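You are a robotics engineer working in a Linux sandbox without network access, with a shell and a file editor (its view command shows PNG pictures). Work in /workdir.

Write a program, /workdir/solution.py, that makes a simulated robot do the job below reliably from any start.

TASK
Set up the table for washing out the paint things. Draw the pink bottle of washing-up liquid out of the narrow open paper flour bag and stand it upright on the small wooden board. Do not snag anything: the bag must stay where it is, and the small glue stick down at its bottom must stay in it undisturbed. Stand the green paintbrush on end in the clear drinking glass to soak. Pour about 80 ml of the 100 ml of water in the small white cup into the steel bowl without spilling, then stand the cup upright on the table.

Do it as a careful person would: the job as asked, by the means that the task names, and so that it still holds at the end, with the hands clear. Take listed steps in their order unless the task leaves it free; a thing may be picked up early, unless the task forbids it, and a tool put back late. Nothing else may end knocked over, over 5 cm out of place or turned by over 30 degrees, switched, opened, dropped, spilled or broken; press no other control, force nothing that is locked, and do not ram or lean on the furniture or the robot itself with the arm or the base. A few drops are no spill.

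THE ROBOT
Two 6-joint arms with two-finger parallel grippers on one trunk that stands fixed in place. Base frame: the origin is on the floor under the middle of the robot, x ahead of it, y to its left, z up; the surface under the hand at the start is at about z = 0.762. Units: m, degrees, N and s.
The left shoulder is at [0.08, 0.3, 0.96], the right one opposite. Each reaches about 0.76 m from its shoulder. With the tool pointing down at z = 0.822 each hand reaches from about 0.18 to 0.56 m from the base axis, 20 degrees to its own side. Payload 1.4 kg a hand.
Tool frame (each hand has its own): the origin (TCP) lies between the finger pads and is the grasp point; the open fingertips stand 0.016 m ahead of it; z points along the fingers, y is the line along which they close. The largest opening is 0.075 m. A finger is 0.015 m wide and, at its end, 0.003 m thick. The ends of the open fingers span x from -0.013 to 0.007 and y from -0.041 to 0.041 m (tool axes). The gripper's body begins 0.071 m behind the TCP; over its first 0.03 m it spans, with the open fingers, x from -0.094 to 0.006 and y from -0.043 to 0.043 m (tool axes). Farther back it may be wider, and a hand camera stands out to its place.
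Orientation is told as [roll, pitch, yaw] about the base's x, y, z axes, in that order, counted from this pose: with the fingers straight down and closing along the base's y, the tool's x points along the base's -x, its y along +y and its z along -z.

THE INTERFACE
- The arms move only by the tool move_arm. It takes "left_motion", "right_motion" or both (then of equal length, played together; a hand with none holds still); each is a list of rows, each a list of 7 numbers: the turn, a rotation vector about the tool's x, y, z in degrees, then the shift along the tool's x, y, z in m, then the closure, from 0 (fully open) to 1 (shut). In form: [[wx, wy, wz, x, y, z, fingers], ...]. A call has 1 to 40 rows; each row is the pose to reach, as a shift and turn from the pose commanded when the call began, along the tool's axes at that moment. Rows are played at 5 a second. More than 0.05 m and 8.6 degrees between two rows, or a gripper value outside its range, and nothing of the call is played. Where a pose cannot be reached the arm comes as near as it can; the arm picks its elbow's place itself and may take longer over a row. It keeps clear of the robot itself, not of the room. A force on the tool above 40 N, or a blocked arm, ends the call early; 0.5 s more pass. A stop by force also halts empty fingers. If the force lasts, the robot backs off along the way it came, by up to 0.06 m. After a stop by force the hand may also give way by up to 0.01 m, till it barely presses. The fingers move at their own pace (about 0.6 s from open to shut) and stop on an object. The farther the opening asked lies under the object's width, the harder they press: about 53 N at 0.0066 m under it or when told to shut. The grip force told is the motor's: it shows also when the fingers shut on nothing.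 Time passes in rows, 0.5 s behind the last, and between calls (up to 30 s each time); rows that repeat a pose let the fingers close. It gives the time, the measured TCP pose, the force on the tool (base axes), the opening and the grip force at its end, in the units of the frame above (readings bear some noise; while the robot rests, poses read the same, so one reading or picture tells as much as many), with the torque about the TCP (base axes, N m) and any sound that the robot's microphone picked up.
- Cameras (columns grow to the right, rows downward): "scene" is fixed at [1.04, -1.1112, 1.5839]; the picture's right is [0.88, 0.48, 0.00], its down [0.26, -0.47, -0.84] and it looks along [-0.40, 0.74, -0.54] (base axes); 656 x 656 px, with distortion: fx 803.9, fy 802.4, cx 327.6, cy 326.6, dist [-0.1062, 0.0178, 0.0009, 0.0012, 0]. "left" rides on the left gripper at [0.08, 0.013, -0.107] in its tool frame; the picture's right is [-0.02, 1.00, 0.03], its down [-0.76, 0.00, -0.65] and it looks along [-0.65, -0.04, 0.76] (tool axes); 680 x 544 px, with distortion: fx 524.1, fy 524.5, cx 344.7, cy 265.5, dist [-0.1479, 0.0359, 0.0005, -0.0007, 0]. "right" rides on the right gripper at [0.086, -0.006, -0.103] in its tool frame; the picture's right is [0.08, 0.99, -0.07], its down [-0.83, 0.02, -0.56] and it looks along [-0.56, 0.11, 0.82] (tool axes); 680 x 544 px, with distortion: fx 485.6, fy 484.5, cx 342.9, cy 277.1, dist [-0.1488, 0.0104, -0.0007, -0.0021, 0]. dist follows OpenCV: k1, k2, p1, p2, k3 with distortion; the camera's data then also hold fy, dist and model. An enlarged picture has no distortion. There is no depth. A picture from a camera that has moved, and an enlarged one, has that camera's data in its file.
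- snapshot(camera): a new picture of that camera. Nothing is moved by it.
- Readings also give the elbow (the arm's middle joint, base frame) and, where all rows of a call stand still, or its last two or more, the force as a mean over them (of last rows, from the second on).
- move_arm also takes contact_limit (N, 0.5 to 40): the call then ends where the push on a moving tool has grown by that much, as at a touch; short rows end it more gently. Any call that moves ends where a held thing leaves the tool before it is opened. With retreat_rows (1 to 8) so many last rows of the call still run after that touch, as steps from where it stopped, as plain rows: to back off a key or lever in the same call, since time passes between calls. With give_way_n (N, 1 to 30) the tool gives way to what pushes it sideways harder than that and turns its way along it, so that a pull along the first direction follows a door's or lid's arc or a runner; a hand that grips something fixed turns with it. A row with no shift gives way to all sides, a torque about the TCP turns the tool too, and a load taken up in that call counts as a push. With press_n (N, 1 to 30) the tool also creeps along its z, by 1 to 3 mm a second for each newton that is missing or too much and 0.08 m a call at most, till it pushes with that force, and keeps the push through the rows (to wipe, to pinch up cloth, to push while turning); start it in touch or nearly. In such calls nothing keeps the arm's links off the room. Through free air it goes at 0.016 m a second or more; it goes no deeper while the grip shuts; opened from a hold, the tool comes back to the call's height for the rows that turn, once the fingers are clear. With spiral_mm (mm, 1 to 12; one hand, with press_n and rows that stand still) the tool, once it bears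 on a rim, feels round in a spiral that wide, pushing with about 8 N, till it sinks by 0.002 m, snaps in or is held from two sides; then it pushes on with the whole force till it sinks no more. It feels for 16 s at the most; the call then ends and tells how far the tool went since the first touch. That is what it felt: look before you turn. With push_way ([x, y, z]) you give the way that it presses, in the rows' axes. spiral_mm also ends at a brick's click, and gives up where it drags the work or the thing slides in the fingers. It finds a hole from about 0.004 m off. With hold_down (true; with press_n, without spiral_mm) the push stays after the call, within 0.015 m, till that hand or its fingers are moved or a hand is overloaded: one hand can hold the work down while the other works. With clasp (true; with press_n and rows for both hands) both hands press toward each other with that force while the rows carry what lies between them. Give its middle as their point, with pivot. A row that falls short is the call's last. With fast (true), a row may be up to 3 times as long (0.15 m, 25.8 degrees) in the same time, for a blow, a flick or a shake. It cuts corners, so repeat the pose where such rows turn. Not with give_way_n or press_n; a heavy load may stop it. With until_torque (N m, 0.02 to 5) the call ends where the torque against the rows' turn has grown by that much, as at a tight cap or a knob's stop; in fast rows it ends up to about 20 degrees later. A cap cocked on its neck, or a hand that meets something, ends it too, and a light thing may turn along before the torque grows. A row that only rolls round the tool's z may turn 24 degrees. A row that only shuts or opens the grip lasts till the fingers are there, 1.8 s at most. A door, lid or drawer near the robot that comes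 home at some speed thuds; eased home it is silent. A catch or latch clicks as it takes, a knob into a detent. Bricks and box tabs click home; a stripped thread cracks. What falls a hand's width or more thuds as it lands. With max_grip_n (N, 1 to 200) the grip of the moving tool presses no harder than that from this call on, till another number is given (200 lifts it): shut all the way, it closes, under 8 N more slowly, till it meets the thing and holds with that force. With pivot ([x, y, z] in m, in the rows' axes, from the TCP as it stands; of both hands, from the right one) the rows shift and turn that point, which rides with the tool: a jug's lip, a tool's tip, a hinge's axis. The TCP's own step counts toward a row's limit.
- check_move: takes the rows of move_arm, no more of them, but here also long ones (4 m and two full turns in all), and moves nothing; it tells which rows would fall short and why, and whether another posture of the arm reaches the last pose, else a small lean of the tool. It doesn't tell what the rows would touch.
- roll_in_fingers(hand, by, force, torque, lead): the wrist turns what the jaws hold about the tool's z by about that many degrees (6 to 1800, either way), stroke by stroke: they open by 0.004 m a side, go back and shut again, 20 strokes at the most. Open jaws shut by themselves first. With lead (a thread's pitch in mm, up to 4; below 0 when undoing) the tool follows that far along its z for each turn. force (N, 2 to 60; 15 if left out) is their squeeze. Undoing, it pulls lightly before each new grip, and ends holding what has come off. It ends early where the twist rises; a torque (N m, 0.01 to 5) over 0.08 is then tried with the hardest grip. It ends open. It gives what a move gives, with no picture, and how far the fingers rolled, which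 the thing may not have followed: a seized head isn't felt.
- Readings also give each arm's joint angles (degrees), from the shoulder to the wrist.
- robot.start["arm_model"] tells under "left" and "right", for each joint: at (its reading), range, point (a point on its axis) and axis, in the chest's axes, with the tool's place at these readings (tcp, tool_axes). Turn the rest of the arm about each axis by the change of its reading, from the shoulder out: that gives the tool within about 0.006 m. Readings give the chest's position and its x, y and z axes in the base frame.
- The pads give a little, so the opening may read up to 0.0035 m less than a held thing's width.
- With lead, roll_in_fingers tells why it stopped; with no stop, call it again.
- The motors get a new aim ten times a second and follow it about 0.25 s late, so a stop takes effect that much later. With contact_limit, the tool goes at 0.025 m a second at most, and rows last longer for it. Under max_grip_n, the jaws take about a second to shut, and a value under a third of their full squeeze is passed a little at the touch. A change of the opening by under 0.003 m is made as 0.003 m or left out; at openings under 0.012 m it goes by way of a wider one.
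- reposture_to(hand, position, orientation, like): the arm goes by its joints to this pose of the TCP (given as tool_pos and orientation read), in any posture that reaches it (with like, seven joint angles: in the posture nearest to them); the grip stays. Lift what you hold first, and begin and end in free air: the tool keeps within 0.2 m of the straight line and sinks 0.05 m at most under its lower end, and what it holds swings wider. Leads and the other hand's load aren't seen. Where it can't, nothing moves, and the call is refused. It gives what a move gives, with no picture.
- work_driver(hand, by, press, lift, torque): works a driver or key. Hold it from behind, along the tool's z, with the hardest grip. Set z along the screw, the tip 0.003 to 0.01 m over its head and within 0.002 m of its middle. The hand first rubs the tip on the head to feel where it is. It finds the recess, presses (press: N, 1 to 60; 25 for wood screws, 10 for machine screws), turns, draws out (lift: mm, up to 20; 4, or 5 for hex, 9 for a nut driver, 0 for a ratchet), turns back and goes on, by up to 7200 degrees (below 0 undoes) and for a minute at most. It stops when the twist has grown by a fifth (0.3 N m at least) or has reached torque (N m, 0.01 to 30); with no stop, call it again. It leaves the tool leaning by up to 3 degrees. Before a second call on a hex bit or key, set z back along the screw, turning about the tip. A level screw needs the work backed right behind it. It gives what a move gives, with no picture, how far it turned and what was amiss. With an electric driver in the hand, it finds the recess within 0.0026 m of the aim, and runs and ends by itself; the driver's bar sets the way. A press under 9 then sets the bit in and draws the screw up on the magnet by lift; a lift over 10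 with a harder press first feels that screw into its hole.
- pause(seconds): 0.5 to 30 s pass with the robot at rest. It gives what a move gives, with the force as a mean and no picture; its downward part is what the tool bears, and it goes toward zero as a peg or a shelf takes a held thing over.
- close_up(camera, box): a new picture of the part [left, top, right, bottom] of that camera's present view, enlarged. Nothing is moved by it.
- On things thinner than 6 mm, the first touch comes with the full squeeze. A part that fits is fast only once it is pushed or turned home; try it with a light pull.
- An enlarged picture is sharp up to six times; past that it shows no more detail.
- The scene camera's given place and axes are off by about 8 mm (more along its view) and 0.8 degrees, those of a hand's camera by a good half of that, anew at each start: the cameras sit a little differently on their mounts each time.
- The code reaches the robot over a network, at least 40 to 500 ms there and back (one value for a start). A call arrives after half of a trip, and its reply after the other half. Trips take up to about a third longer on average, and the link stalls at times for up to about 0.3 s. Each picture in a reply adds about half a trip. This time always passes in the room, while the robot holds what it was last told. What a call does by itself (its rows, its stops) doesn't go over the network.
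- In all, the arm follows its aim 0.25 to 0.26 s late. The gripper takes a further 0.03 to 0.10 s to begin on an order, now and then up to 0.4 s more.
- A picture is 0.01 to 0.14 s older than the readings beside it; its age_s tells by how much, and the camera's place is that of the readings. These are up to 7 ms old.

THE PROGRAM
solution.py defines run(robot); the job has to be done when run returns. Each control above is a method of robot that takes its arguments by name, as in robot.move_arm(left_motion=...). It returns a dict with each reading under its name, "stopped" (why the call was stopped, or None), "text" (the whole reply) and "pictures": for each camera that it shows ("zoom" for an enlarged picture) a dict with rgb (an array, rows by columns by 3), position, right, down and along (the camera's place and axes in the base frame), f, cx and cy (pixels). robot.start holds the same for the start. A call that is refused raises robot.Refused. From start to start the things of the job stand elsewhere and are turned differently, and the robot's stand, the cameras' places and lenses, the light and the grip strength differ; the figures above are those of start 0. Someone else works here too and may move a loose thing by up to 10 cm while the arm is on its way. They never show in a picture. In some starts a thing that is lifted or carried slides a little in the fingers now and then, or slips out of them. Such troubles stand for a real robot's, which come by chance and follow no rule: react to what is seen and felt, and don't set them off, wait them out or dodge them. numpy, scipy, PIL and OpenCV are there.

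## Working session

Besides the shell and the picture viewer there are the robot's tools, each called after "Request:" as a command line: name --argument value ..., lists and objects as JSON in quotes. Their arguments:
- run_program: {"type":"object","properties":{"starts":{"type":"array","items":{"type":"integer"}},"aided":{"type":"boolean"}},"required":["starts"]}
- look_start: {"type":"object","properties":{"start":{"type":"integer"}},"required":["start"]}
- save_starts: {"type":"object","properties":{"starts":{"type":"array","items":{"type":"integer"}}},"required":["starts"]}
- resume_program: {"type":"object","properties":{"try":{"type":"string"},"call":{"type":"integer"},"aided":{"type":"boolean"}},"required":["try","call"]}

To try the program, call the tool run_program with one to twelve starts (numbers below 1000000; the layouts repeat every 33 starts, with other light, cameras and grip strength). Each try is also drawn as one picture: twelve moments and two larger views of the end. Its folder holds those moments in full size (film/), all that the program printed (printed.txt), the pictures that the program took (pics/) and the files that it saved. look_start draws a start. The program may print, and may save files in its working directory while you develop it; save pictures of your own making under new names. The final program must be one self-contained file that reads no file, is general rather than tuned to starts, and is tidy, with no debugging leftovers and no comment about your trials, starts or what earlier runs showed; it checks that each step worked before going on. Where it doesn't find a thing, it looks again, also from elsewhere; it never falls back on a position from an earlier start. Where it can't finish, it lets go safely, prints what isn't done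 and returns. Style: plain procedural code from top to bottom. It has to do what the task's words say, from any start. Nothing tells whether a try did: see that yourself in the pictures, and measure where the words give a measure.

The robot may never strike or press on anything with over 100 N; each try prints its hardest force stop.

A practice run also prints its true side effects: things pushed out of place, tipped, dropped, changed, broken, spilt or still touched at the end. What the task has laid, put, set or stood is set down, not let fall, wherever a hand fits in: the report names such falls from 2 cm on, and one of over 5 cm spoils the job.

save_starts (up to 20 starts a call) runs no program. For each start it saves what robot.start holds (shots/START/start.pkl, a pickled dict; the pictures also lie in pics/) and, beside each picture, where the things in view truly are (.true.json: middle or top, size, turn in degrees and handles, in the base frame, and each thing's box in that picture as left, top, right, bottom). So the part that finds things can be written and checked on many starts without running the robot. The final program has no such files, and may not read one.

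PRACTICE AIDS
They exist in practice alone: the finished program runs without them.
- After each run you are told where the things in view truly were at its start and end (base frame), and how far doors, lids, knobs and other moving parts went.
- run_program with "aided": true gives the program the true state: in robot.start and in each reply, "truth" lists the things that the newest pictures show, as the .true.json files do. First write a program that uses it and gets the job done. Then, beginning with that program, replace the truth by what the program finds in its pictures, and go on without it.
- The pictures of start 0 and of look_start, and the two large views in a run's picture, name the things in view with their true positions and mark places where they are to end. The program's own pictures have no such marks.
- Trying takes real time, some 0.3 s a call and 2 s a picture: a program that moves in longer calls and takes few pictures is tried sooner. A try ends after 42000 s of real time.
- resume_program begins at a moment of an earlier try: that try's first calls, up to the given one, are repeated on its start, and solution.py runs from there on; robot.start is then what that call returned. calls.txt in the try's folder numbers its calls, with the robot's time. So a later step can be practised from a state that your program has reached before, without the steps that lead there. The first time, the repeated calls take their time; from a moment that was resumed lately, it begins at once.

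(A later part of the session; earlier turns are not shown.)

```bash
cd /workdir && cat src/e_look.py src/f_move.py src/g_find.py
```

```text
# ---------------------------------------------------------------- looking

def camera_now(w, camera):
    if camera == "scene":
        return camera_pose(w, w["lenses"]["scene"], w["x"])
    arm = w["arms"][camera]
    return tool_at(arm, arm["q"]) @ camera_seat(w, arm)


def visible(w, camera, points, name):
    """Whether a camera, where it now is, has a free line of sight to points of a thing."""
    free = in_the_open(w, camera, camera_now(w, camera)[:3, 3], points, name)
    if camera != "scene":
        arm = w["arms"][camera]
        free &= ~behind_gripper(camera_seat(w, arm)[:3, 3], carried(inverse(tool_at(arm, arm["q"])), points), arm["gap"])
    return free


def share_in_sight(w, camera, name):
    frame, eye = thing_pose(w, name), camera_now(w, camera)
    points = carried(frame, edge_points(name, (inverse(frame) @ eye)[:3, 3])[0])
    return (in_picture(w["lenses"][camera], carried(inverse(eye), points)) & visible(w, camera, points, name)).mean()


def take_picture(w, camera, middle=None, radius=0.0):
    """A new picture; given a ball, one that is enlarged to it."""
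    lens, box = w["lenses"][camera], None
    if middle is not None:
        centre = carried(inverse(camera_now(w, camera)), [middle])[0]
        size = np.array(lens["rgb"].shape[1::-1])
        half = max(radius * lens["f"] * length(centre) / max(centre[2], 0.01) ** 2, 45)
        if half < 0.36 * size.min():
            at = np.clip(pixels(lens, centre), half, size - 1 - half)
            box = [int(v) for v in np.r_[at - half, at + half]]
    reply = w["robot"].close_up(camera=camera, box=box) if box else w["robot"].snapshot(camera=camera)
    log_pic(w, camera, reply)  #DBG
    return dict(reply["pictures"]["zoom" if box else camera], camera=camera)


def picture_of(w, camera, name, frame, slack):
    return take_picture(w, camera, carried(frame, [SHAPES[name][1]])[0], 1.2 * SHAPES[name][2] + slack)


def fit_in(w, picture, name, frame, slack, tilt=3 * DEG):
    """Measure a thing near a pose in the room; None unless it is clearly there."""
    eye = camera_pose(w, picture, w["x"])
    fit = measure(picture, name, inverse(eye) @ frame, slack,
                  lambda points: visible(w, picture["camera"], carried(eye, points), name), tilt)
    log_fit(w, picture, name, fit)  #DBG
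    return fit if fit and fit["found"] > GOOD_FIT else None


def sight(w, picture, name):
    """Measure a thing where it is believed to be. True if it is there."""
    slack = min(0.008 + 3 * doubt(w, picture, name), 0.1)
    fit = fit_in(w, picture, name, thing_pose(w, name), slack, (8 if w["things"][name]["holder"] else 3) * DEG)
    return fit is not None and add_sighting(w, picture, name, fit)


def sight_all(w, camera):
    """Take one picture and measure all that should be in it. Gives the names of the things that are there."""
    picture = take_picture(w, camera)
    return [name for name in ("bowl", "board", "cup", "bottle", "glass", "brush")
            if name in w["things"] and share_in_sight(w, camera, name) > 0.55 and sight(w, picture, name)]


def likely_places(w, picture, name, around=None):
    """Try a resting thing's outline all over the table, or around a point, and give the poses where it fits best."""
    _, middle, radius = SHAPES[name]
    eye = camera_pose(w, picture, w["x"])
    step = 0.004 if radius < 0.1 else 0.009
    x, y = np.meshgrid(np.arange(-0.05, 1.0, step), np.arange(-1.05, 1.05, step))
    places = xyz(x.ravel(), y.ravel(), table_height(w))
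    keep = length(abs(places[:, :2]) - [0.06, 0.3]) < 0.9 if around is None else length((places - around)[:, :2]) < 0.16
    places = places[keep]
    places = places[elbow_room(w, places, name) > {"bottle": -1, "brush": -0.03}.get(name, 0.018)]
    places[:, 2] += resting_height(w, name, places)
    centres = carried(inverse(eye), places + middle[2] * UP)
    keep = in_picture(picture, centres)
    places, centres = places[keep], centres[keep]
    if len(places) == 0:
        return []
    scale = picture["f"] / np.median(centres[:, 2])
    rgb = picture["rgb"].astype(np.float32)
    yaws = heading(eye[:3, 3] - places)[None]
    if name in ("bag", "board", "brush"):
        colour, size = {"bag": (LIGHT, 0.025), "board": (WOOD, 0.025), "brush": (GREEN, 0.004)}[name]
        tint = cv2.GaussianBlur(rgb @ colour, (0, 0), size * scale) - cv2.GaussianBlur(rgb @ colour, (0, 0), 2.5 * size * scale)
        places = places[np.argsort(-sample(tint, pixels(picture, centres)))[:1200 if name == "brush" else 5000]]
        yaws = np.arange(0, 2 * np.pi if name == "brush" else np.pi, 10 * step + 0.03)[:, None] + np.zeros(len(places))
    frames = pose(turn(2, yaws), places).reshape(-1, 4, 4)
    scores = outline_scores(picture, name, inverse(eye) @ frames, slopes(rgb, max(0.45 * step * scale, 0.6)))
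    order = np.argsort(-scores)[:600]
    frames = frames[order[visible(w, picture["camera"], frames[order, :3, 3] + UP * max(middle[2], 0.06), name)]]
    best = []
    while len(frames) and len(best) < 4:
        best.append(frames[0])
        frames = frames[length(frames[:, :3, 3] - frames[0, :3, 3]) > 0.6 * radius]
    return best


def outline_scores(picture, name, frames, gradients):
    """How well a thing's outline fits at each of many poses in the camera's axes; the poor ones are dropped early."""
    eyes = inverse(frames)[:, :3, 3]
    sectors = np.round(heading(eyes) / 0.5) + 20 * np.round(unit(eyes)[:, 2] / 0.25)
    groups = [np.flatnonzero(sectors == sector) for sector in np.unique(sectors)]
    models = [edge_points(name, eyes[group].mean(0)).astype(np.float32) for group in groups]
    scores, frames = np.ones(len(frames)), frames.astype(np.float32)
    for every, count in ((9, len(frames)), (3, 15000), (1, 3000)):
        least = np.sort(scores)[-min(count, len(scores))]
        scores[scores < least] = -1
        for group, model in zip(groups, models):
            group = group[scores[group] >= least]
            if len(group):
                at, normal = outline_in(picture, frames[group], model[:, ::every])
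                scores[group] = edge_strength(gradients, at, normal, model[3, ::every], 5 if name == "glass" else 15).mean(1)
    return scores


def bristles_first(w, picture, frame):
    """The brush's pose or the same handle the other way round, whichever has the pale bristles at its end."""
    both = np.array([frame, frame @ pose(turn(2, np.pi), [-0.051, 0, 0])])
    spots = xyz(np.linspace(0.056, 0.096, 14), np.array([0, -0.018, 0.018])[:, None], 0).reshape(-1, 3)
    at = pixels(picture, carried(inverse(camera_pose(w, picture, w["x"])) @ both, spots))
    on, left, right = sample(picture["rgb"].astype(np.float32), at).reshape(2, 3, -1, 3).swapaxes(0, 1)
    return both[np.minimum(length(on - left), length(on - right)).mean(1).argmax()]


def search(w, picture, name, around=None):
    """Look for a thing in a picture and make sure of it in an enlarged one. True if it was found."""
    for frame in likely_places(w, picture, name, around):
        near = picture_of(w, picture["camera"], name, frame, 0.05)
        frame = bristles_first(w, near, frame) if name == "brush" else frame
        fit = fit_in(w, near, name, frame, 0.012)
        if fit is not None:
            before = dict(w["things"])
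            note_standing(w, name, frame)
            if add_sighting(w, near, name, fit):
                return True
            w["things"] = before
    return False


# ---------------------------------------------------------------- moving

PARKED = np.array([0, -25, 100, 60, 90, 0]) * DEG


def tool_of(arm):
    return tool_at(arm, arm["q"])


def start_afresh(w, arm):
    """After a stop, work out from where the arm hangs what its motors are now told."""
    refresh_arms(w)
    arm["goal"] = arm["q"]
    arm["order"] = arm["read"] - arm["weight"] * levers(arm, arm["q"], arm["hook"]) / STIFFNESS


def send(w, arm, orders, **options):
    """Play joint orders, one to a row. Raises RuntimeError if the arm is stopped on the way."""
    fine = [arm["order"]]
    for order in orders:
        step = difference(tool_at(arm, fine[-1]), tool_at(arm, order))
        parts = int(max(length(step[:3]) / 0.045, length(step[3:]) / (8 * DEG))) + 1
        fine.extend(np.linspace(fine[-1], order, parts + 1)[1:])
    for first in range(1, len(fine), 40):
        part = np.array(fine[first:first + 40])
        steps = inverse(tool_at(arm, arm["order"])) @ tool_at(arm, part)
        rows = np.c_[to_vector(steps[:, :3, :3]) / DEG, steps[:, :3, 3], np.full(len(part), arm["closure"])]
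        reply = w["robot"].move_arm(**{arm["name"] + "_motion": rows.tolist()}, **options)
        take_readings(w, reply)
        arm["order"] = part[-1]
        log_move(w, arm, reply, len(part))  #DBG
        if reply["stopped"] or "out of reach" in reply["text"]:
            start_afresh(w, arm)
            raise RuntimeError(f"the {arm['name']} arm was stopped ({reply['stopped'] or 'out of reach'})")


def orders_for(arm, path, ways, weights):
    """What the motors must be told so that the soft arm truly takes these postures under its load."""
    sag = np.asarray(weights)[..., None] * levers(arm, path, arm["hook"]) / STIFFNESS
    drag = np.where(ways > 0, arm["drag"][1], np.where(ways < 0, arm["drag"][0], 0))
    return np.clip(path - arm["offsets"] - bending(arm, path, ways, weights) - sag + drag, JOINT_LOW - DEG, JOINT_HIGH + DEG)


def follow(w, arm, path, pace=1.0, weight=None):
    """Move along a path of postures, easing in and out. With weight, the load borne changes to that on the way."""
    path = np.vstack([arm["goal"], path])
    tools = tool_at(arm, path)
    steps = difference(tools[:-1], tools[1:])
    cost = np.max([length(steps[:, :3]) / 0.04, length(steps[:, 3:]) / (7 * DEG),
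                   abs(np.diff(path, axis=0)).max(1) / (10 * DEG)], 0) / pace
    run = np.r_[0, np.cumsum(cost + 1e-6)]
    weights = [arm["weight"], arm["weight"] if weight is None else weight]
    calls = int(run[-1] / 34) + 1
    arm["came_from"] = path
    for call in range(calls):
        rows = int(max(min(1.5 * run[-1] / calls, run[-1] / calls + 4), 2 * np.ptp(weights))) + 1
        speed = np.minimum(np.minimum(np.arange(rows) + 1, rows - np.arange(rows)), 5)
        at = (call + np.r_[0, np.cumsum(speed), speed.sum()] / speed.sum()) * run[-1] / calls
        postures = np.array([np.interp(at, run, column) for column in path.T]).T
        ways = []
        for change in np.diff(postures, axis=0):
            arm["way"] = np.where((abs(change) > 1e-5) & (np.ptp(postures, axis=0) > 0.15 * DEG), np.sign(change), arm["way"])
            ways.append(arm["way"])
        borne = np.interp(at[1:], run[[0, -1]], weights)
        arm["goal"], arm["weight"] = postures[-1], borne[-1]
        send(w, arm, orders_for(arm, postures[1:], np.array(ways), borne))
    arm["came_from"] = None


def settle(w, arm, within=0.0015, tries=3):
    """Work off what friction has left between the arm and its goal, and learn that friction."""
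    for _ in range(tries):
        off = difference(tool_of(arm), tool_at(arm, arm["goal"]))
        if length(off[:3]) < within and length(off[3:]) < within / 0.1:
            return
        short = np.clip(arm["goal"] - arm["q"], -1.5 * DEG, 1.5 * DEG)
        for k in np.flatnonzero(abs(short) > 0.09 * DEG):
            arm["drag"][int(arm["way"][k] > 0), k] += short[k]
            arm["way"][k] = np.sign(short[k])
        arm["drag"] = np.clip(arm["drag"], -3 * FRICTION, 3 * FRICTION)
        send(w, arm, [orders_for(arm, arm["goal"], arm["way"], arm["weight"])] * 2)


def go_straight(w, arm, tools, pace=1.0, weight=None):
    """Move the tool on straight lines to one pose, or through several."""
    corners = np.concatenate([tool_at(arm, arm["goal"])[None], tools.reshape(-1, 4, 4)])
    share = np.linspace(0.1, 1, 10)[:, None]
    line = nudged(corners[:-1, None], share * difference(corners[:-1], corners[1:])[:, None]).reshape(-1, 4, 4)
    if room_at(arm, line).min() < -3 * DEG:
        raise RuntimeError(f"a pose is beyond the {arm['name']} arm's reach")
    follow(w, arm, joints_for(arm, line), pace, weight)


def levelled(arm, path, held):
    """The postures, with the tool turned about its own point so that what it holds is upright."""
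    tools = tool_at(arm, path)
    axis = (tools @ held)[..., :3, 2]
    fix = unit(np.cross(axis, UP)) * np.arccos(np.clip(axis[..., 2:], -1, 1))
    return joints_for(arm, pose(from_vector(fix) @ tools[..., :3, :3], tools[..., :3, 3]))


def find_route(w, arm, goal):
    """A path of postures that keeps clear of everything and keeps a bottle or cup upright; None if there is none."""
    start, load, t = arm["goal"], load_of(w, arm), np.linspace(0, 1, 31)[:, None]
    ends = np.minimum(clearance(w, arm, np.array([start, goal]), load=load), 0.04)
    wanted = np.minimum(0.04, np.minimum(ends[0] + 0.15 * t[:, 0], ends[1] + 0.15 * (1 - t[:, 0])))[1:-1] - 0.002
    best = (np.inf, None)
    for spread, count in ((0.0, 1), (0.4, 40), (0.8, 50), (1.0, 50), (1.7, 80), (0.6, 150), (1.2, 150)):
        bends = spread * DEG * (w["dice"].normal(size=(2, count, 1, 6)) * [15, 20, 25, 25, 20, 20] - [0, 20, 10, 0, 0, 0])
        paths = start + t * (goal - start) + 3 * t * (1 - t) * ((1 - t) * bends[0] + t * bends[1])
        paths[:, 1:-1] = np.clip(paths[:, 1:-1], JOINT_LOW + arm["offsets"], JOINT_HIGH + arm["offsets"])
        if load and load[0] != "brush":
            paths[:, 1:-1] = levelled(arm, paths[:, 1:-1], load[1])
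        room = clearance(w, arm, paths[:, 1:-1], load=load)
        jumps = abs(np.diff(paths, axis=1)).max(-1)
        lacking = np.maximum(wanted - room, 0).max(1)
        safe = (room > np.minimum(wanted - 0.004, 0.012)).all(1) & (jumps.max(1) < 25 * DEG)
        safe &= joint_room(arm, paths).min(1) > -3 * DEG
        cost = np.where(safe, jumps.sum(1) + 100 * lacking, np.inf)
        if cost.min() < best[0]:
            best = (cost.min(), paths[cost.argmin()])
            if lacking[cost.argmin()] < 0.004:
                break
    return best[1]


def travel(w, arm, goal, pace=1.0):
    if abs(goal - arm["goal"]).max() > 0.2 * DEG:
        path = find_route(w, arm, goal)
        if path is None:
            raise RuntimeError(f"there is no clear way for the {arm['name']} arm")
        follow(w, arm, path[1:], pace)


def park(w, arm):
    if abs(PARKED - arm["goal"]).max() > 8 * DEG and not load_of(w, arm):
        travel(w, arm, PARKED)


def set_fingers(w, arm, gap, force=200):
    arm["closure"] = float(np.clip(1 - gap / WIDEST_GAP, 0, 1))
    send(w, arm, [arm["order"]] * 2, max_grip_n=force)


# ---------------------------------------------------------------- finding the things

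def aim_camera(w, arm, name, point, like=PARKED, distance=None, steep=False):
    """Bring a hand's camera to a free view of a point, in a posture near the one given. False if there is none."""
    q = like + w["dice"].normal(size=(30000, 6)) * [40, 20, 25, 35, 25, 15] * DEG
    q = q[joint_room(arm, q) > 3 * DEG]
    eyes = tool_at(arm, q) @ camera_seat(w, arm)
    seen = carried(inverse(eyes), [point])[:, 0]
    aside = length(unit(seen) - unit(np.array([0, -0.22, 1.0])))
    cost = length((q - like) * [0.5, 1.5, 1, 0.5, 0.5, 0.5]) + 2 * aside
    rise = unit(eyes[:, :3, 3] - point)[:, 2]
    cost += 12 * abs(rise - 0.85) if steep else 4 * np.maximum(0.5 - rise, 0)
    cost += 5 * abs(length(seen) - distance) if distance else 0
    best = np.argsort(np.where(aside < 0.2, cost, np.inf))[:min((aside < 0.2).sum(), 150)]
    if len(best) == 0:
        return False
    around = point + 0.6 * SHAPES[name][2] * arc(1.0, 0)[:-1:8]
    hidden = np.array([1 - in_the_open(w, arm["name"], eye, around, name).mean() for eye in eyes[best, :3, 3]])
    usable = (hidden < 0.4) & (clearance(w, arm, q[best], load=load_of(w, arm)) > 0.04)
    if usable.any():
        travel(w, arm, q[best[np.where(usable, cost[best] + 3 * hidden, np.inf).argmin()]])
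    return usable.any()


def free_arms(w, point):
    """The arms that hold nothing, the one nearest to a point first."""
    return sorted((arm for arm in w["arms"].values() if not load_of(w, arm)), key=lambda arm: length(point - arm["shoulder"]))


def middle_of(w, name):
    return carried(thing_pose(w, name), [SHAPES[name][1]])[0]


def search_missing(w, camera):
    picture = take_picture(w, camera)
    for name in THINGS:
        if name not in w["things"]:
            in_bag = name == "bottle" and "bag" in w["things"] and search(w, picture, name, middle_of(w, "bag"))
            if not in_bag:
                search(w, picture, name)


def survey(w):
    """Find the things that aren't known: with the scene camera, then with the hands' cameras from well above."""
    w["headroom"] = 0.2
    search_missing(w, "scene")
    for arm in w["arms"].values():
        marks = [name for name in ("bowl", "board", "cup", "bottle") if name in w["things"]]
        for name in sorted(marks, key=lambda name: length(middle_of(w, name) - arm["shoulder"]))[:2]:
            if not load_of(w, arm) and aim_camera(w, arm, name, middle_of(w, name), distance=0.5):
                sight_all(w, arm["name"])
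    x, y = np.meshgrid(np.arange(0.1, 0.9, 0.05), np.arange(-0.9, 0.9, 0.05))
    spots = xyz(x.ravel(), y.ravel(), table_height(w) + 0.03)
    room = elbow_room(w, spots, None)
    chance = (room > 0.03) * np.where(visible(w, "scene", spots, None), 1.0, 5.0)
    if w["things"]:
        chance *= np.exp(-(length(spots - np.mean([middle_of(w, name) for name in w["things"]], 0)) / 0.35) ** 2)
    for _ in range(12):
        missing = [name for name in THINGS if name not in w["things"]]
        if not missing:
            break
        spot = spots[(np.exp(-(length(spots - spots[:, None]) / 0.1) ** 2) @ chance * (room > 0.03)).argmax()]
        arm = free_arms(w, spot)[0]
        chance[length(spots - spot) < 0.1] *= 0.3
        if aim_camera(w, arm, missing[0], spot, distance=0.5):
            sight_all(w, arm["name"])
            search_missing(w, arm["name"])
            shown = in_picture(w["lenses"][arm["name"]], carried(inverse(camera_now(w, arm["name"])), spots), 60)
            chance[shown & visible(w, arm["name"], spots, None)] *= 0.2
    w["headroom"] = 0.0


def confirm(w, camera, name):
    """Whether a camera shows a thing where it is believed to be. If so, its pose is then known better."""
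    return share_in_sight(w, camera, name) > 0.5 and sight(w, picture_of(w, camera, name, thing_pose(w, name), 0.035), name)


def search_nearby(w, camera, name):
    middle = middle_of(w, name)
    return search(w, take_picture(w, camera, middle, 0.14 + SHAPES[name][2]), name, middle)


def review(w):
    """Look over the table for things that someone has moved."""
    there = sight_all(w, "scene") + w["finished"]
    for name in [name for name, thing in w["things"].items() if name not in there and not thing["holder"]]:
        if share_in_sight(w, "scene", name) > 0.75 and not confirm(w, "scene", name):
            search_nearby(w, "scene", name)


def locate(w, name, busy=None):
    """Make sure where a resting thing now is, with whichever camera can see it; the busy arm stays as it is."""
    if name not in w["things"]:
        raise RuntimeError(f"the {name} was not found")
    cameras = ([busy["name"]] if busy else []) + ["scene"]
    if any(confirm(w, camera, name) for camera in cameras):
        return
    for arm in free_arms(w, middle_of(w, name)):
        if arm is not busy and (share_in_sight(w, arm["name"], name) > 0.8 or aim_camera(w, arm, name, middle_of(w, name))):
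            cameras.append(arm["name"])
            if confirm(w, arm["name"], name):
                return
    gone = any(share_in_sight(w, camera, name) > 0.75 for camera in cameras)
    log("  not confirmed:", name, "gone" if gone else "hidden")  #DBG
    if gone and not any(search_nearby(w, camera, name) for camera in cameras):
        del w["things"][name]
        raise RuntimeError(f"the {name} is no longer where it was")
```

```bash
cd /workdir && cat src/h_plan.py
```

```text
# ---------------------------------------------------------------- choosing how to do things

# A way to do something follows from a row of numbers between 0 and 1, its knobs; the best row is bred from random ones.
# A way is made of legs: the tool poses that an arm passes, what it carries there and what it is meant to come close to.
GRIP_WIDTH = {"bottle": 2 * COLLAR_RADIUS, "brush": 2 * BRUSH_RADIUS, "cup": 0.065}
OPENING = {"bottle": WIDEST_GAP, "brush": 0.04, "cup": WIDEST_GAP}
FULL_TILT = 72 * DEG
UNFIT = 50.0

# Points that the water may pass, in the axes of the cup's lip, for several tilts and speeds.
STREAM = np.array([xyz(speed * np.sqrt(fall / 4.9), 0, -fall) @ turn(1, tilt * DEG) for tilt in (28, 45, 70)
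                   for speed in (0.0, 0.25) for fall in (0.005, 0.015, 0.03, 0.05, 0.08, 0.11)])


def between(knobs, low, high):
    return low + (high - low) * next(knobs)


def lack(have, enough, least):
    """The cost of having less room than is enough; over UNFIT for less than the least."""
    share = np.maximum(enough - have, 0) / (enough - least)
    return 1.5 * share + (share > 1) * (UNFIT + 10 * share)


def leg(arm, tools, near=(), load=None, gap=WIDEST_GAP):
    return {"arm": arm, "tools": np.stack(tools, 1), "near": near, "load": load, "gap": GRIP_WIDTH[load[0]] if load else gap}


def backed_off(tools, by):
    return shifted(tools, -by * tools[..., :3, 2] + 0.2 * by * UP)


def facing(arm, knobs, frames, held):
    """The poses of a held thing, turned about the vertical so that the hand points more or less away from its shoulder."""
    wanted = heading(frames[..., :3, 3] - arm["shoulder"]) + between(knobs, -130, 130) * DEG
    return pose(turn(2, wanted - heading((frames @ inverse(held))[..., :3, 2])) @ frames[..., :3, :3], frames[..., :3, 3])


def in_bag(w):
    """Whether the bottle stands in the bag."""
    return "bag" in w["things"] and length((thing_pose(w, "bag") - thing_pose(w, "bottle"))[:2, 3]) < 0.045


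def taking_legs(w, arm, knobs, name, frames):
    """Ways to take a resting thing: their legs, their costs, and the thing's poses in the tool."""
    at = frames[..., :3, 3]
    aside = between(knobs, -100, 100) * DEG
    azimuth = heading(at - arm["shoulder"]) + aside
    rise, swivel = 0.04 * UP, 0.0
    if name == "bottle":
        pitch = between(knobs, -3, 40) * DEG
        grip = pose(pointing(azimuth, pitch), at + COLLAR_HEIGHT * UP)
        cost = 2 * abs(aside) + abs(pitch - 15 * DEG)
        if in_bag(w):
            swivel, strain = np.maximum(between(knobs, -15, 30), 0) * DEG, np.maximum(between(knobs, -0.5, 1), 0)[:, None]
            inward = unit((thing_pose(w, "bag")[:3, 3] - at) * [1, 1, 0])
            rise = (2 * BAG_HALF[2] + 0.02 - 0.014 * strain) * UP + (0.006 + 0.014 * strain) * inward
            rise += 0.004 * strain * unit(arm["shoulder"] - at)
            cost += 6 * swivel + strain[:, 0]
    elif name == "cup":
        pitch, height = between(knobs, 22, 70) * DEG, between(knobs, 0.027, 0.056)
        short = np.maximum(between(knobs, -0.006, 0.011), 0)
        grip = pose(turn(2, azimuth), at) @ pose(pointing(0, pitch), xyz(-short, 0, height))
        cost = 0.3 * abs(aside) + abs(pitch - 35 * DEG) + 30 * abs(height - 0.038) + (short / 0.007) ** 2
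    else:
        tilt, roll, along = between(knobs, -35, 35) * DEG, between(knobs, -25, 25) * DEG, between(knobs, -0.075, -0.03)
        axes = turn(0, roll) @ turn(2, np.pi * (aside > 0)) @ turn(1, tilt) @ turn(0, np.pi)
        tips = carried(pose(axes), [[x, y, 0.016] for x in (0.006, -0.01) for y in (-0.008, 0.008)])[..., 2].min(1)
        grip = frames @ pose(axes, xyz(along, 0, -BRUSH_RADIUS - tips))
        cost = abs(tilt) + 4 * abs(roll) + 15 * abs(along + 0.045)
    lifted = shifted(grip, rise) @ pose(turn(1, -swivel))
    held = inverse(lifted) @ shifted(frames, rise)
    gap = 0.016 if name == "brush" else WIDEST_GAP
    return [leg(arm, [backed_off(grip, 0.075), grip], [name], gap=gap), leg(arm, [lifted], [name], (name, held))], cost, held


def sliding_legs(w, arm, knobs):
    """Ways to pinch a cup that is all but out of reach by its rim and slide it nearer."""
    frame = thing_pose(w, "cup")
    away = turn(2, heading(frame[:3, 3] - arm["shoulder"]))
    short, height, pitch = between(knobs, 0.0, 0.028), between(knobs, 0.045, 0.066), between(knobs, 15, 35) * DEG
    grip = pose(away @ turn(2, between(knobs, -30, 30) * DEG), frame[:3, 3]) @ pose(pointing(0, pitch), xyz(-short, 0, height))
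    pull = xyz(between(knobs, -0.1, -0.02), between(knobs, -0.06, 0.06), 0)
    there, held = shifted(grip, pull @ away.T), inverse(grip) @ frame
    legs = [leg(arm, [backed_off(grip, 0.075), grip], ["cup"]), leg(arm, [(grip + there) / 2, there], ["cup"], ("cup", held)),
            leg(arm, [there, backed_off(there, 0.07)], ["cup"])]
    cramped = np.maximum(0.065 - elbow_room(w, (there @ held)[:, :3, 3], "cup"), 0)
    return legs, 200 * short + 60 * height + 30 * (pull[:, 0] + cramped) + 10 * abs(pull[:, 1])


def setting_legs(arm, name, held, frames, near=()):
    """The legs to set a held thing down at these poses."""
    down = frames @ inverse(held)
    return [leg(arm, [shifted(down, 0.04 * UP), down], [name, *near], (name, held)),
            leg(arm, [down, backed_off(down, 0.07)], [name], gap=OPENING[name])]


def board_legs(w, arm, knobs, held):
    off = xyz(between(knobs, -0.01, 0.01), between(knobs, -0.035, 0.035), 2 * BOARD_HALF[2])
    frames = facing(arm, knobs, thing_pose(w, "board") @ pose(at=off), held)
    return setting_legs(arm, "bottle", held, frames, ["board"]), 20 * length(off[:, :2] * [2, 1])


def glass_legs(w, arm, knobs, held):
    """The brush goes straight down into the glass, bristles first, and is then leaned toward the rim, away from the hand."""
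    tip = thing_pose(w, "glass")[:3, 3] + GLASS_FLOOR * UP
    upright = facing(arm, knobs, pose(turn(1, np.pi / 2), tip), held)[:, :3, :3]
    from_tip = pose(at=[-BRUSH_HALF, 0, 0]) @ inverse(held)
    down = pose(upright, tip + 0.004 * UP) @ from_tip
    lean, aside = between(knobs, 3, 14) * DEG, between(knobs, -np.pi, np.pi)
    toward = heading(down[:, :3, 2]) + aside
    leaning = pose(turn(2, toward) @ turn(1, lean) @ turn(2, -toward) @ upright, tip) @ from_tip
    legs = [leg(arm, [shifted(down, 0.11 * UP)], ["brush"], ("brush", held)),
            leg(arm, [down, leaning], ["brush"], gap=GRIP_WIDTH["brush"]),
            leg(arm, [leaning, backed_off(leaning, 0.09)], ["brush"])]
    return legs, 4 * (14 * DEG - lean) + 0.2 * abs(aside)


def pouring_legs(w, arm, knobs, held):
    """The cup turns about a lip from which no water runs over the hand, and sinks as it tilts."""
    bowl = thing_pose(w, "bowl")[:3, 3]
    away = turn(2, heading(bowl - arm["shoulder"]))
    aside = between(knobs, -85, 85) * DEG
    off = xyz(between(knobs, -0.075, 0.05), between(knobs, -0.05, 0.05), between(knobs, 0.06, 0.17))
    drop, back = between(knobs, -0.04, 0.08), np.maximum(between(knobs, -0.05, 0.1), 0)
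    lip = held @ pose(turn(2, heading(inverse(held)[..., :3, 2]) + aside)) @ pose(at=[CUP_TOP, 0, CUP_HEIGHT])
    level = facing(arm, knobs, pose(at=bowl + off @ away.T), lip)
    tools = [shifted(level, xyz(-back * (share == 0), 0, (1 - share) * drop) @ away.T)
             @ pose(turn(1, share * FULL_TILT)) @ inverse(lip) for share in np.linspace(0, 1, 5)]
    dry = gripper_distance(carried(lip, STREAM), GRIP_WIDTH["cup"]).min(-1)
    cost = (length(off[:, :2]) / 0.04) ** 2 + 16 * off[:, 2] + 8 * abs(drop) + 5 * back
    return [leg(arm, tools, ["cup"], ("cup", held))], cost + lack(dry - 0.02 * abs(aside) * (dry < 0.005), 0.014, 0.005)


def using_legs(w, arm, knobs, name, held):
    return {"bottle": board_legs, "brush": glass_legs, "cup": pouring_legs}[name](w, arm, knobs, held)


def free_places(w, knobs, name, near):
    """Resting poses between a point and the other things, where there is sure to be table, and what each costs."""
    corners = np.array([thing_pose(w, other)[:3, 3] for other in w["things"] if other != name])
    shares = np.stack([next(knobs) ** 6 + 1e-9 for _ in corners], 1)
    places = near + next(knobs)[:, None] * (shares @ corners / shares.sum(1, keepdims=True) - near)
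    places[:, 2] = table_height(w) + resting_height(w, name, places)
    cost = 3 * length((places - near)[:, :2]) + 30 * np.maximum(0.065 - elbow_room(w, places, name), 0)
    return pose(turn(2, between(knobs, -np.pi, np.pi)), places), cost


def rated(w, legs, cost):
    """Add to each way's cost for cramped postures, long moves and little room. It is over UNFIT where a way won't do."""
    postures = [joints_for(part["arm"], part["tools"]) for part in legs]
    whole = np.concatenate(postures, 1)
    moves = abs(np.diff(whole, axis=1)).max(2).sum(1) + abs(whole[:, 0] - legs[0]["arm"]["goal"]).max(1)
    rooms = np.concatenate([room_at(part["arm"], part["tools"]) for part in legs], 1)
    cost = cost + 0.2 * moves + 0.3 * abs(whole[..., 4] - np.pi / 2).max(1) ** 2
    cost += 3 * np.maximum(12 * DEG - rooms, 0).sum(1) + lack(rooms.min(1), 12 * DEG, 3 * DEG)
    some = np.argsort(cost)[:len(cost) // 8]
    total = np.full(len(cost), np.inf)
    total[some] = cost[some]
    for part, q in zip(legs, postures):
        load = part["load"] and (part["load"][0], np.broadcast_to(part["load"][1], (len(q), 4, 4))[some, None])
        total[some] += lack(clearance(w, part["arm"], q[some], part["near"], load, part["gap"]).min(1), 0.02, 0.005)
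    return total


def breed(w, make):
    """Breed a cheap way. make(knobs) gives the legs and costs of as many ways as there are rows of knobs."""
    dice, size = w["dice"], (600, 32)
    rows, parents, costs = dice.random((5000, 32)), np.zeros((0, 32)), np.zeros(0)
    for generation in range(40):
        parents, costs = np.vstack([parents, rows]), np.r_[costs, rated(w, *make(iter(rows.T)))]
        best = np.argsort(costs)[:max(200 // (generation + 1), 25)]
        parents, costs = parents[best], costs[best]
        if costs[-1] < 1.03 * costs[0]:
            break
        mother, father, stranger = dice.choice(parents, (3, size[0]))
        changes = dice.normal(size=size) * (dice.random(size) < 0.25) * 0.3 * 0.02 ** dice.random((size[0], 1))
        rows = np.clip(mother + changes + dice.random((size[0], 1)) ** 2 * (father - stranger), 0, 1)
    legs = make(iter(parents[:1].T))[0]
    w["legs"] = [dict(part, arm=part["arm"]["name"]) for part in legs]  #DBG
    return {"arm": legs[0]["arm"], "cost": costs[0], "tools": [part["tools"][0] for part in legs]}


def best_way(w, make):
    """The best of several breeds, where the first only just does or fails."""
    ways = [breed(w, make)]
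    while len(ways) < 4 and 6 < min(way["cost"] for way in ways) < 2.5 * UNFIT:
        ways.append(breed(w, make))
    return min(ways, key=lambda way: way["cost"])


def plan_taking(w, name):
    """The best way to take a thing and use it; or, where there is none, to move it first to where there is one."""
    def direct(arm, knobs, frames):
        legs, cost, held = taking_legs(w, arm, knobs, name, frames)
        more, more_cost = using_legs(w, arm, knobs, name, held)
        return legs + more, cost + more_cost

    def relayed(first, second, knobs):
        legs, cost, held = taking_legs(w, first, knobs, name, here)
        there, place_cost = free_places(w, knobs, name, here[:3, 3])
        more, more_cost = direct(second, knobs, there)
        there = there if name == "brush" else facing(first, knobs, there, held)
        return legs + setting_legs(first, name, held, there) + more, cost + place_cost + 2 * more_cost

    here = thing_pose(w, name)
    arms = [arm for arm in w["arms"].values() if length((here[:3, 3] - arm["shoulder"])[:2]) < 0.8]
    plans = [dict(best_way(w, lambda knobs: direct(arm, knobs, here)), kind="direct") for arm in arms]
    if all(plan["cost"] > UNFIT for plan in plans):
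        plans = [dict(best_way(w, lambda knobs: relayed(first, second, knobs)), kind="relay")
                 for first in arms for second in w["arms"].values()]
    if all(plan["cost"] > UNFIT for plan in plans) and name == "cup":
        plans = [dict(best_way(w, lambda knobs: sliding_legs(w, arm, knobs)), kind="slide") for arm in arms]
    if all(plan["cost"] > UNFIT for plan in plans):
        raise RuntimeError(f"no way was found to take and use the {name}")
    return min(plans, key=lambda plan: plan["cost"])


def plan_using(w, arm):
    """The best way to use what a hand holds, as it now sits in the fingers."""
    plan = best_way(w, lambda knobs: using_legs(w, arm, knobs, *load_of(w, arm)))
    if plan["cost"] > UNFIT:
        raise RuntimeError(f"the {load_of(w, arm)[0]} can't be brought to its place in this grip")
    return plan["tools"]


def plan_setting(w, arm, near):
    """The best way to set what a hand holds on the table near a point."""
    def make(knobs):
        frames, cost = free_places(w, knobs, name, near)
        return setting_legs(arm, name, held, frames if name == "brush" else facing(arm, knobs, frames, held)), 5 * cost

    name, held = load_of(w, arm)
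    plan = best_way(w, make)
    if plan["cost"] > UNFIT:
        raise RuntimeError(f"there is no place to set the {name} down")
    return plan["tools"]
```

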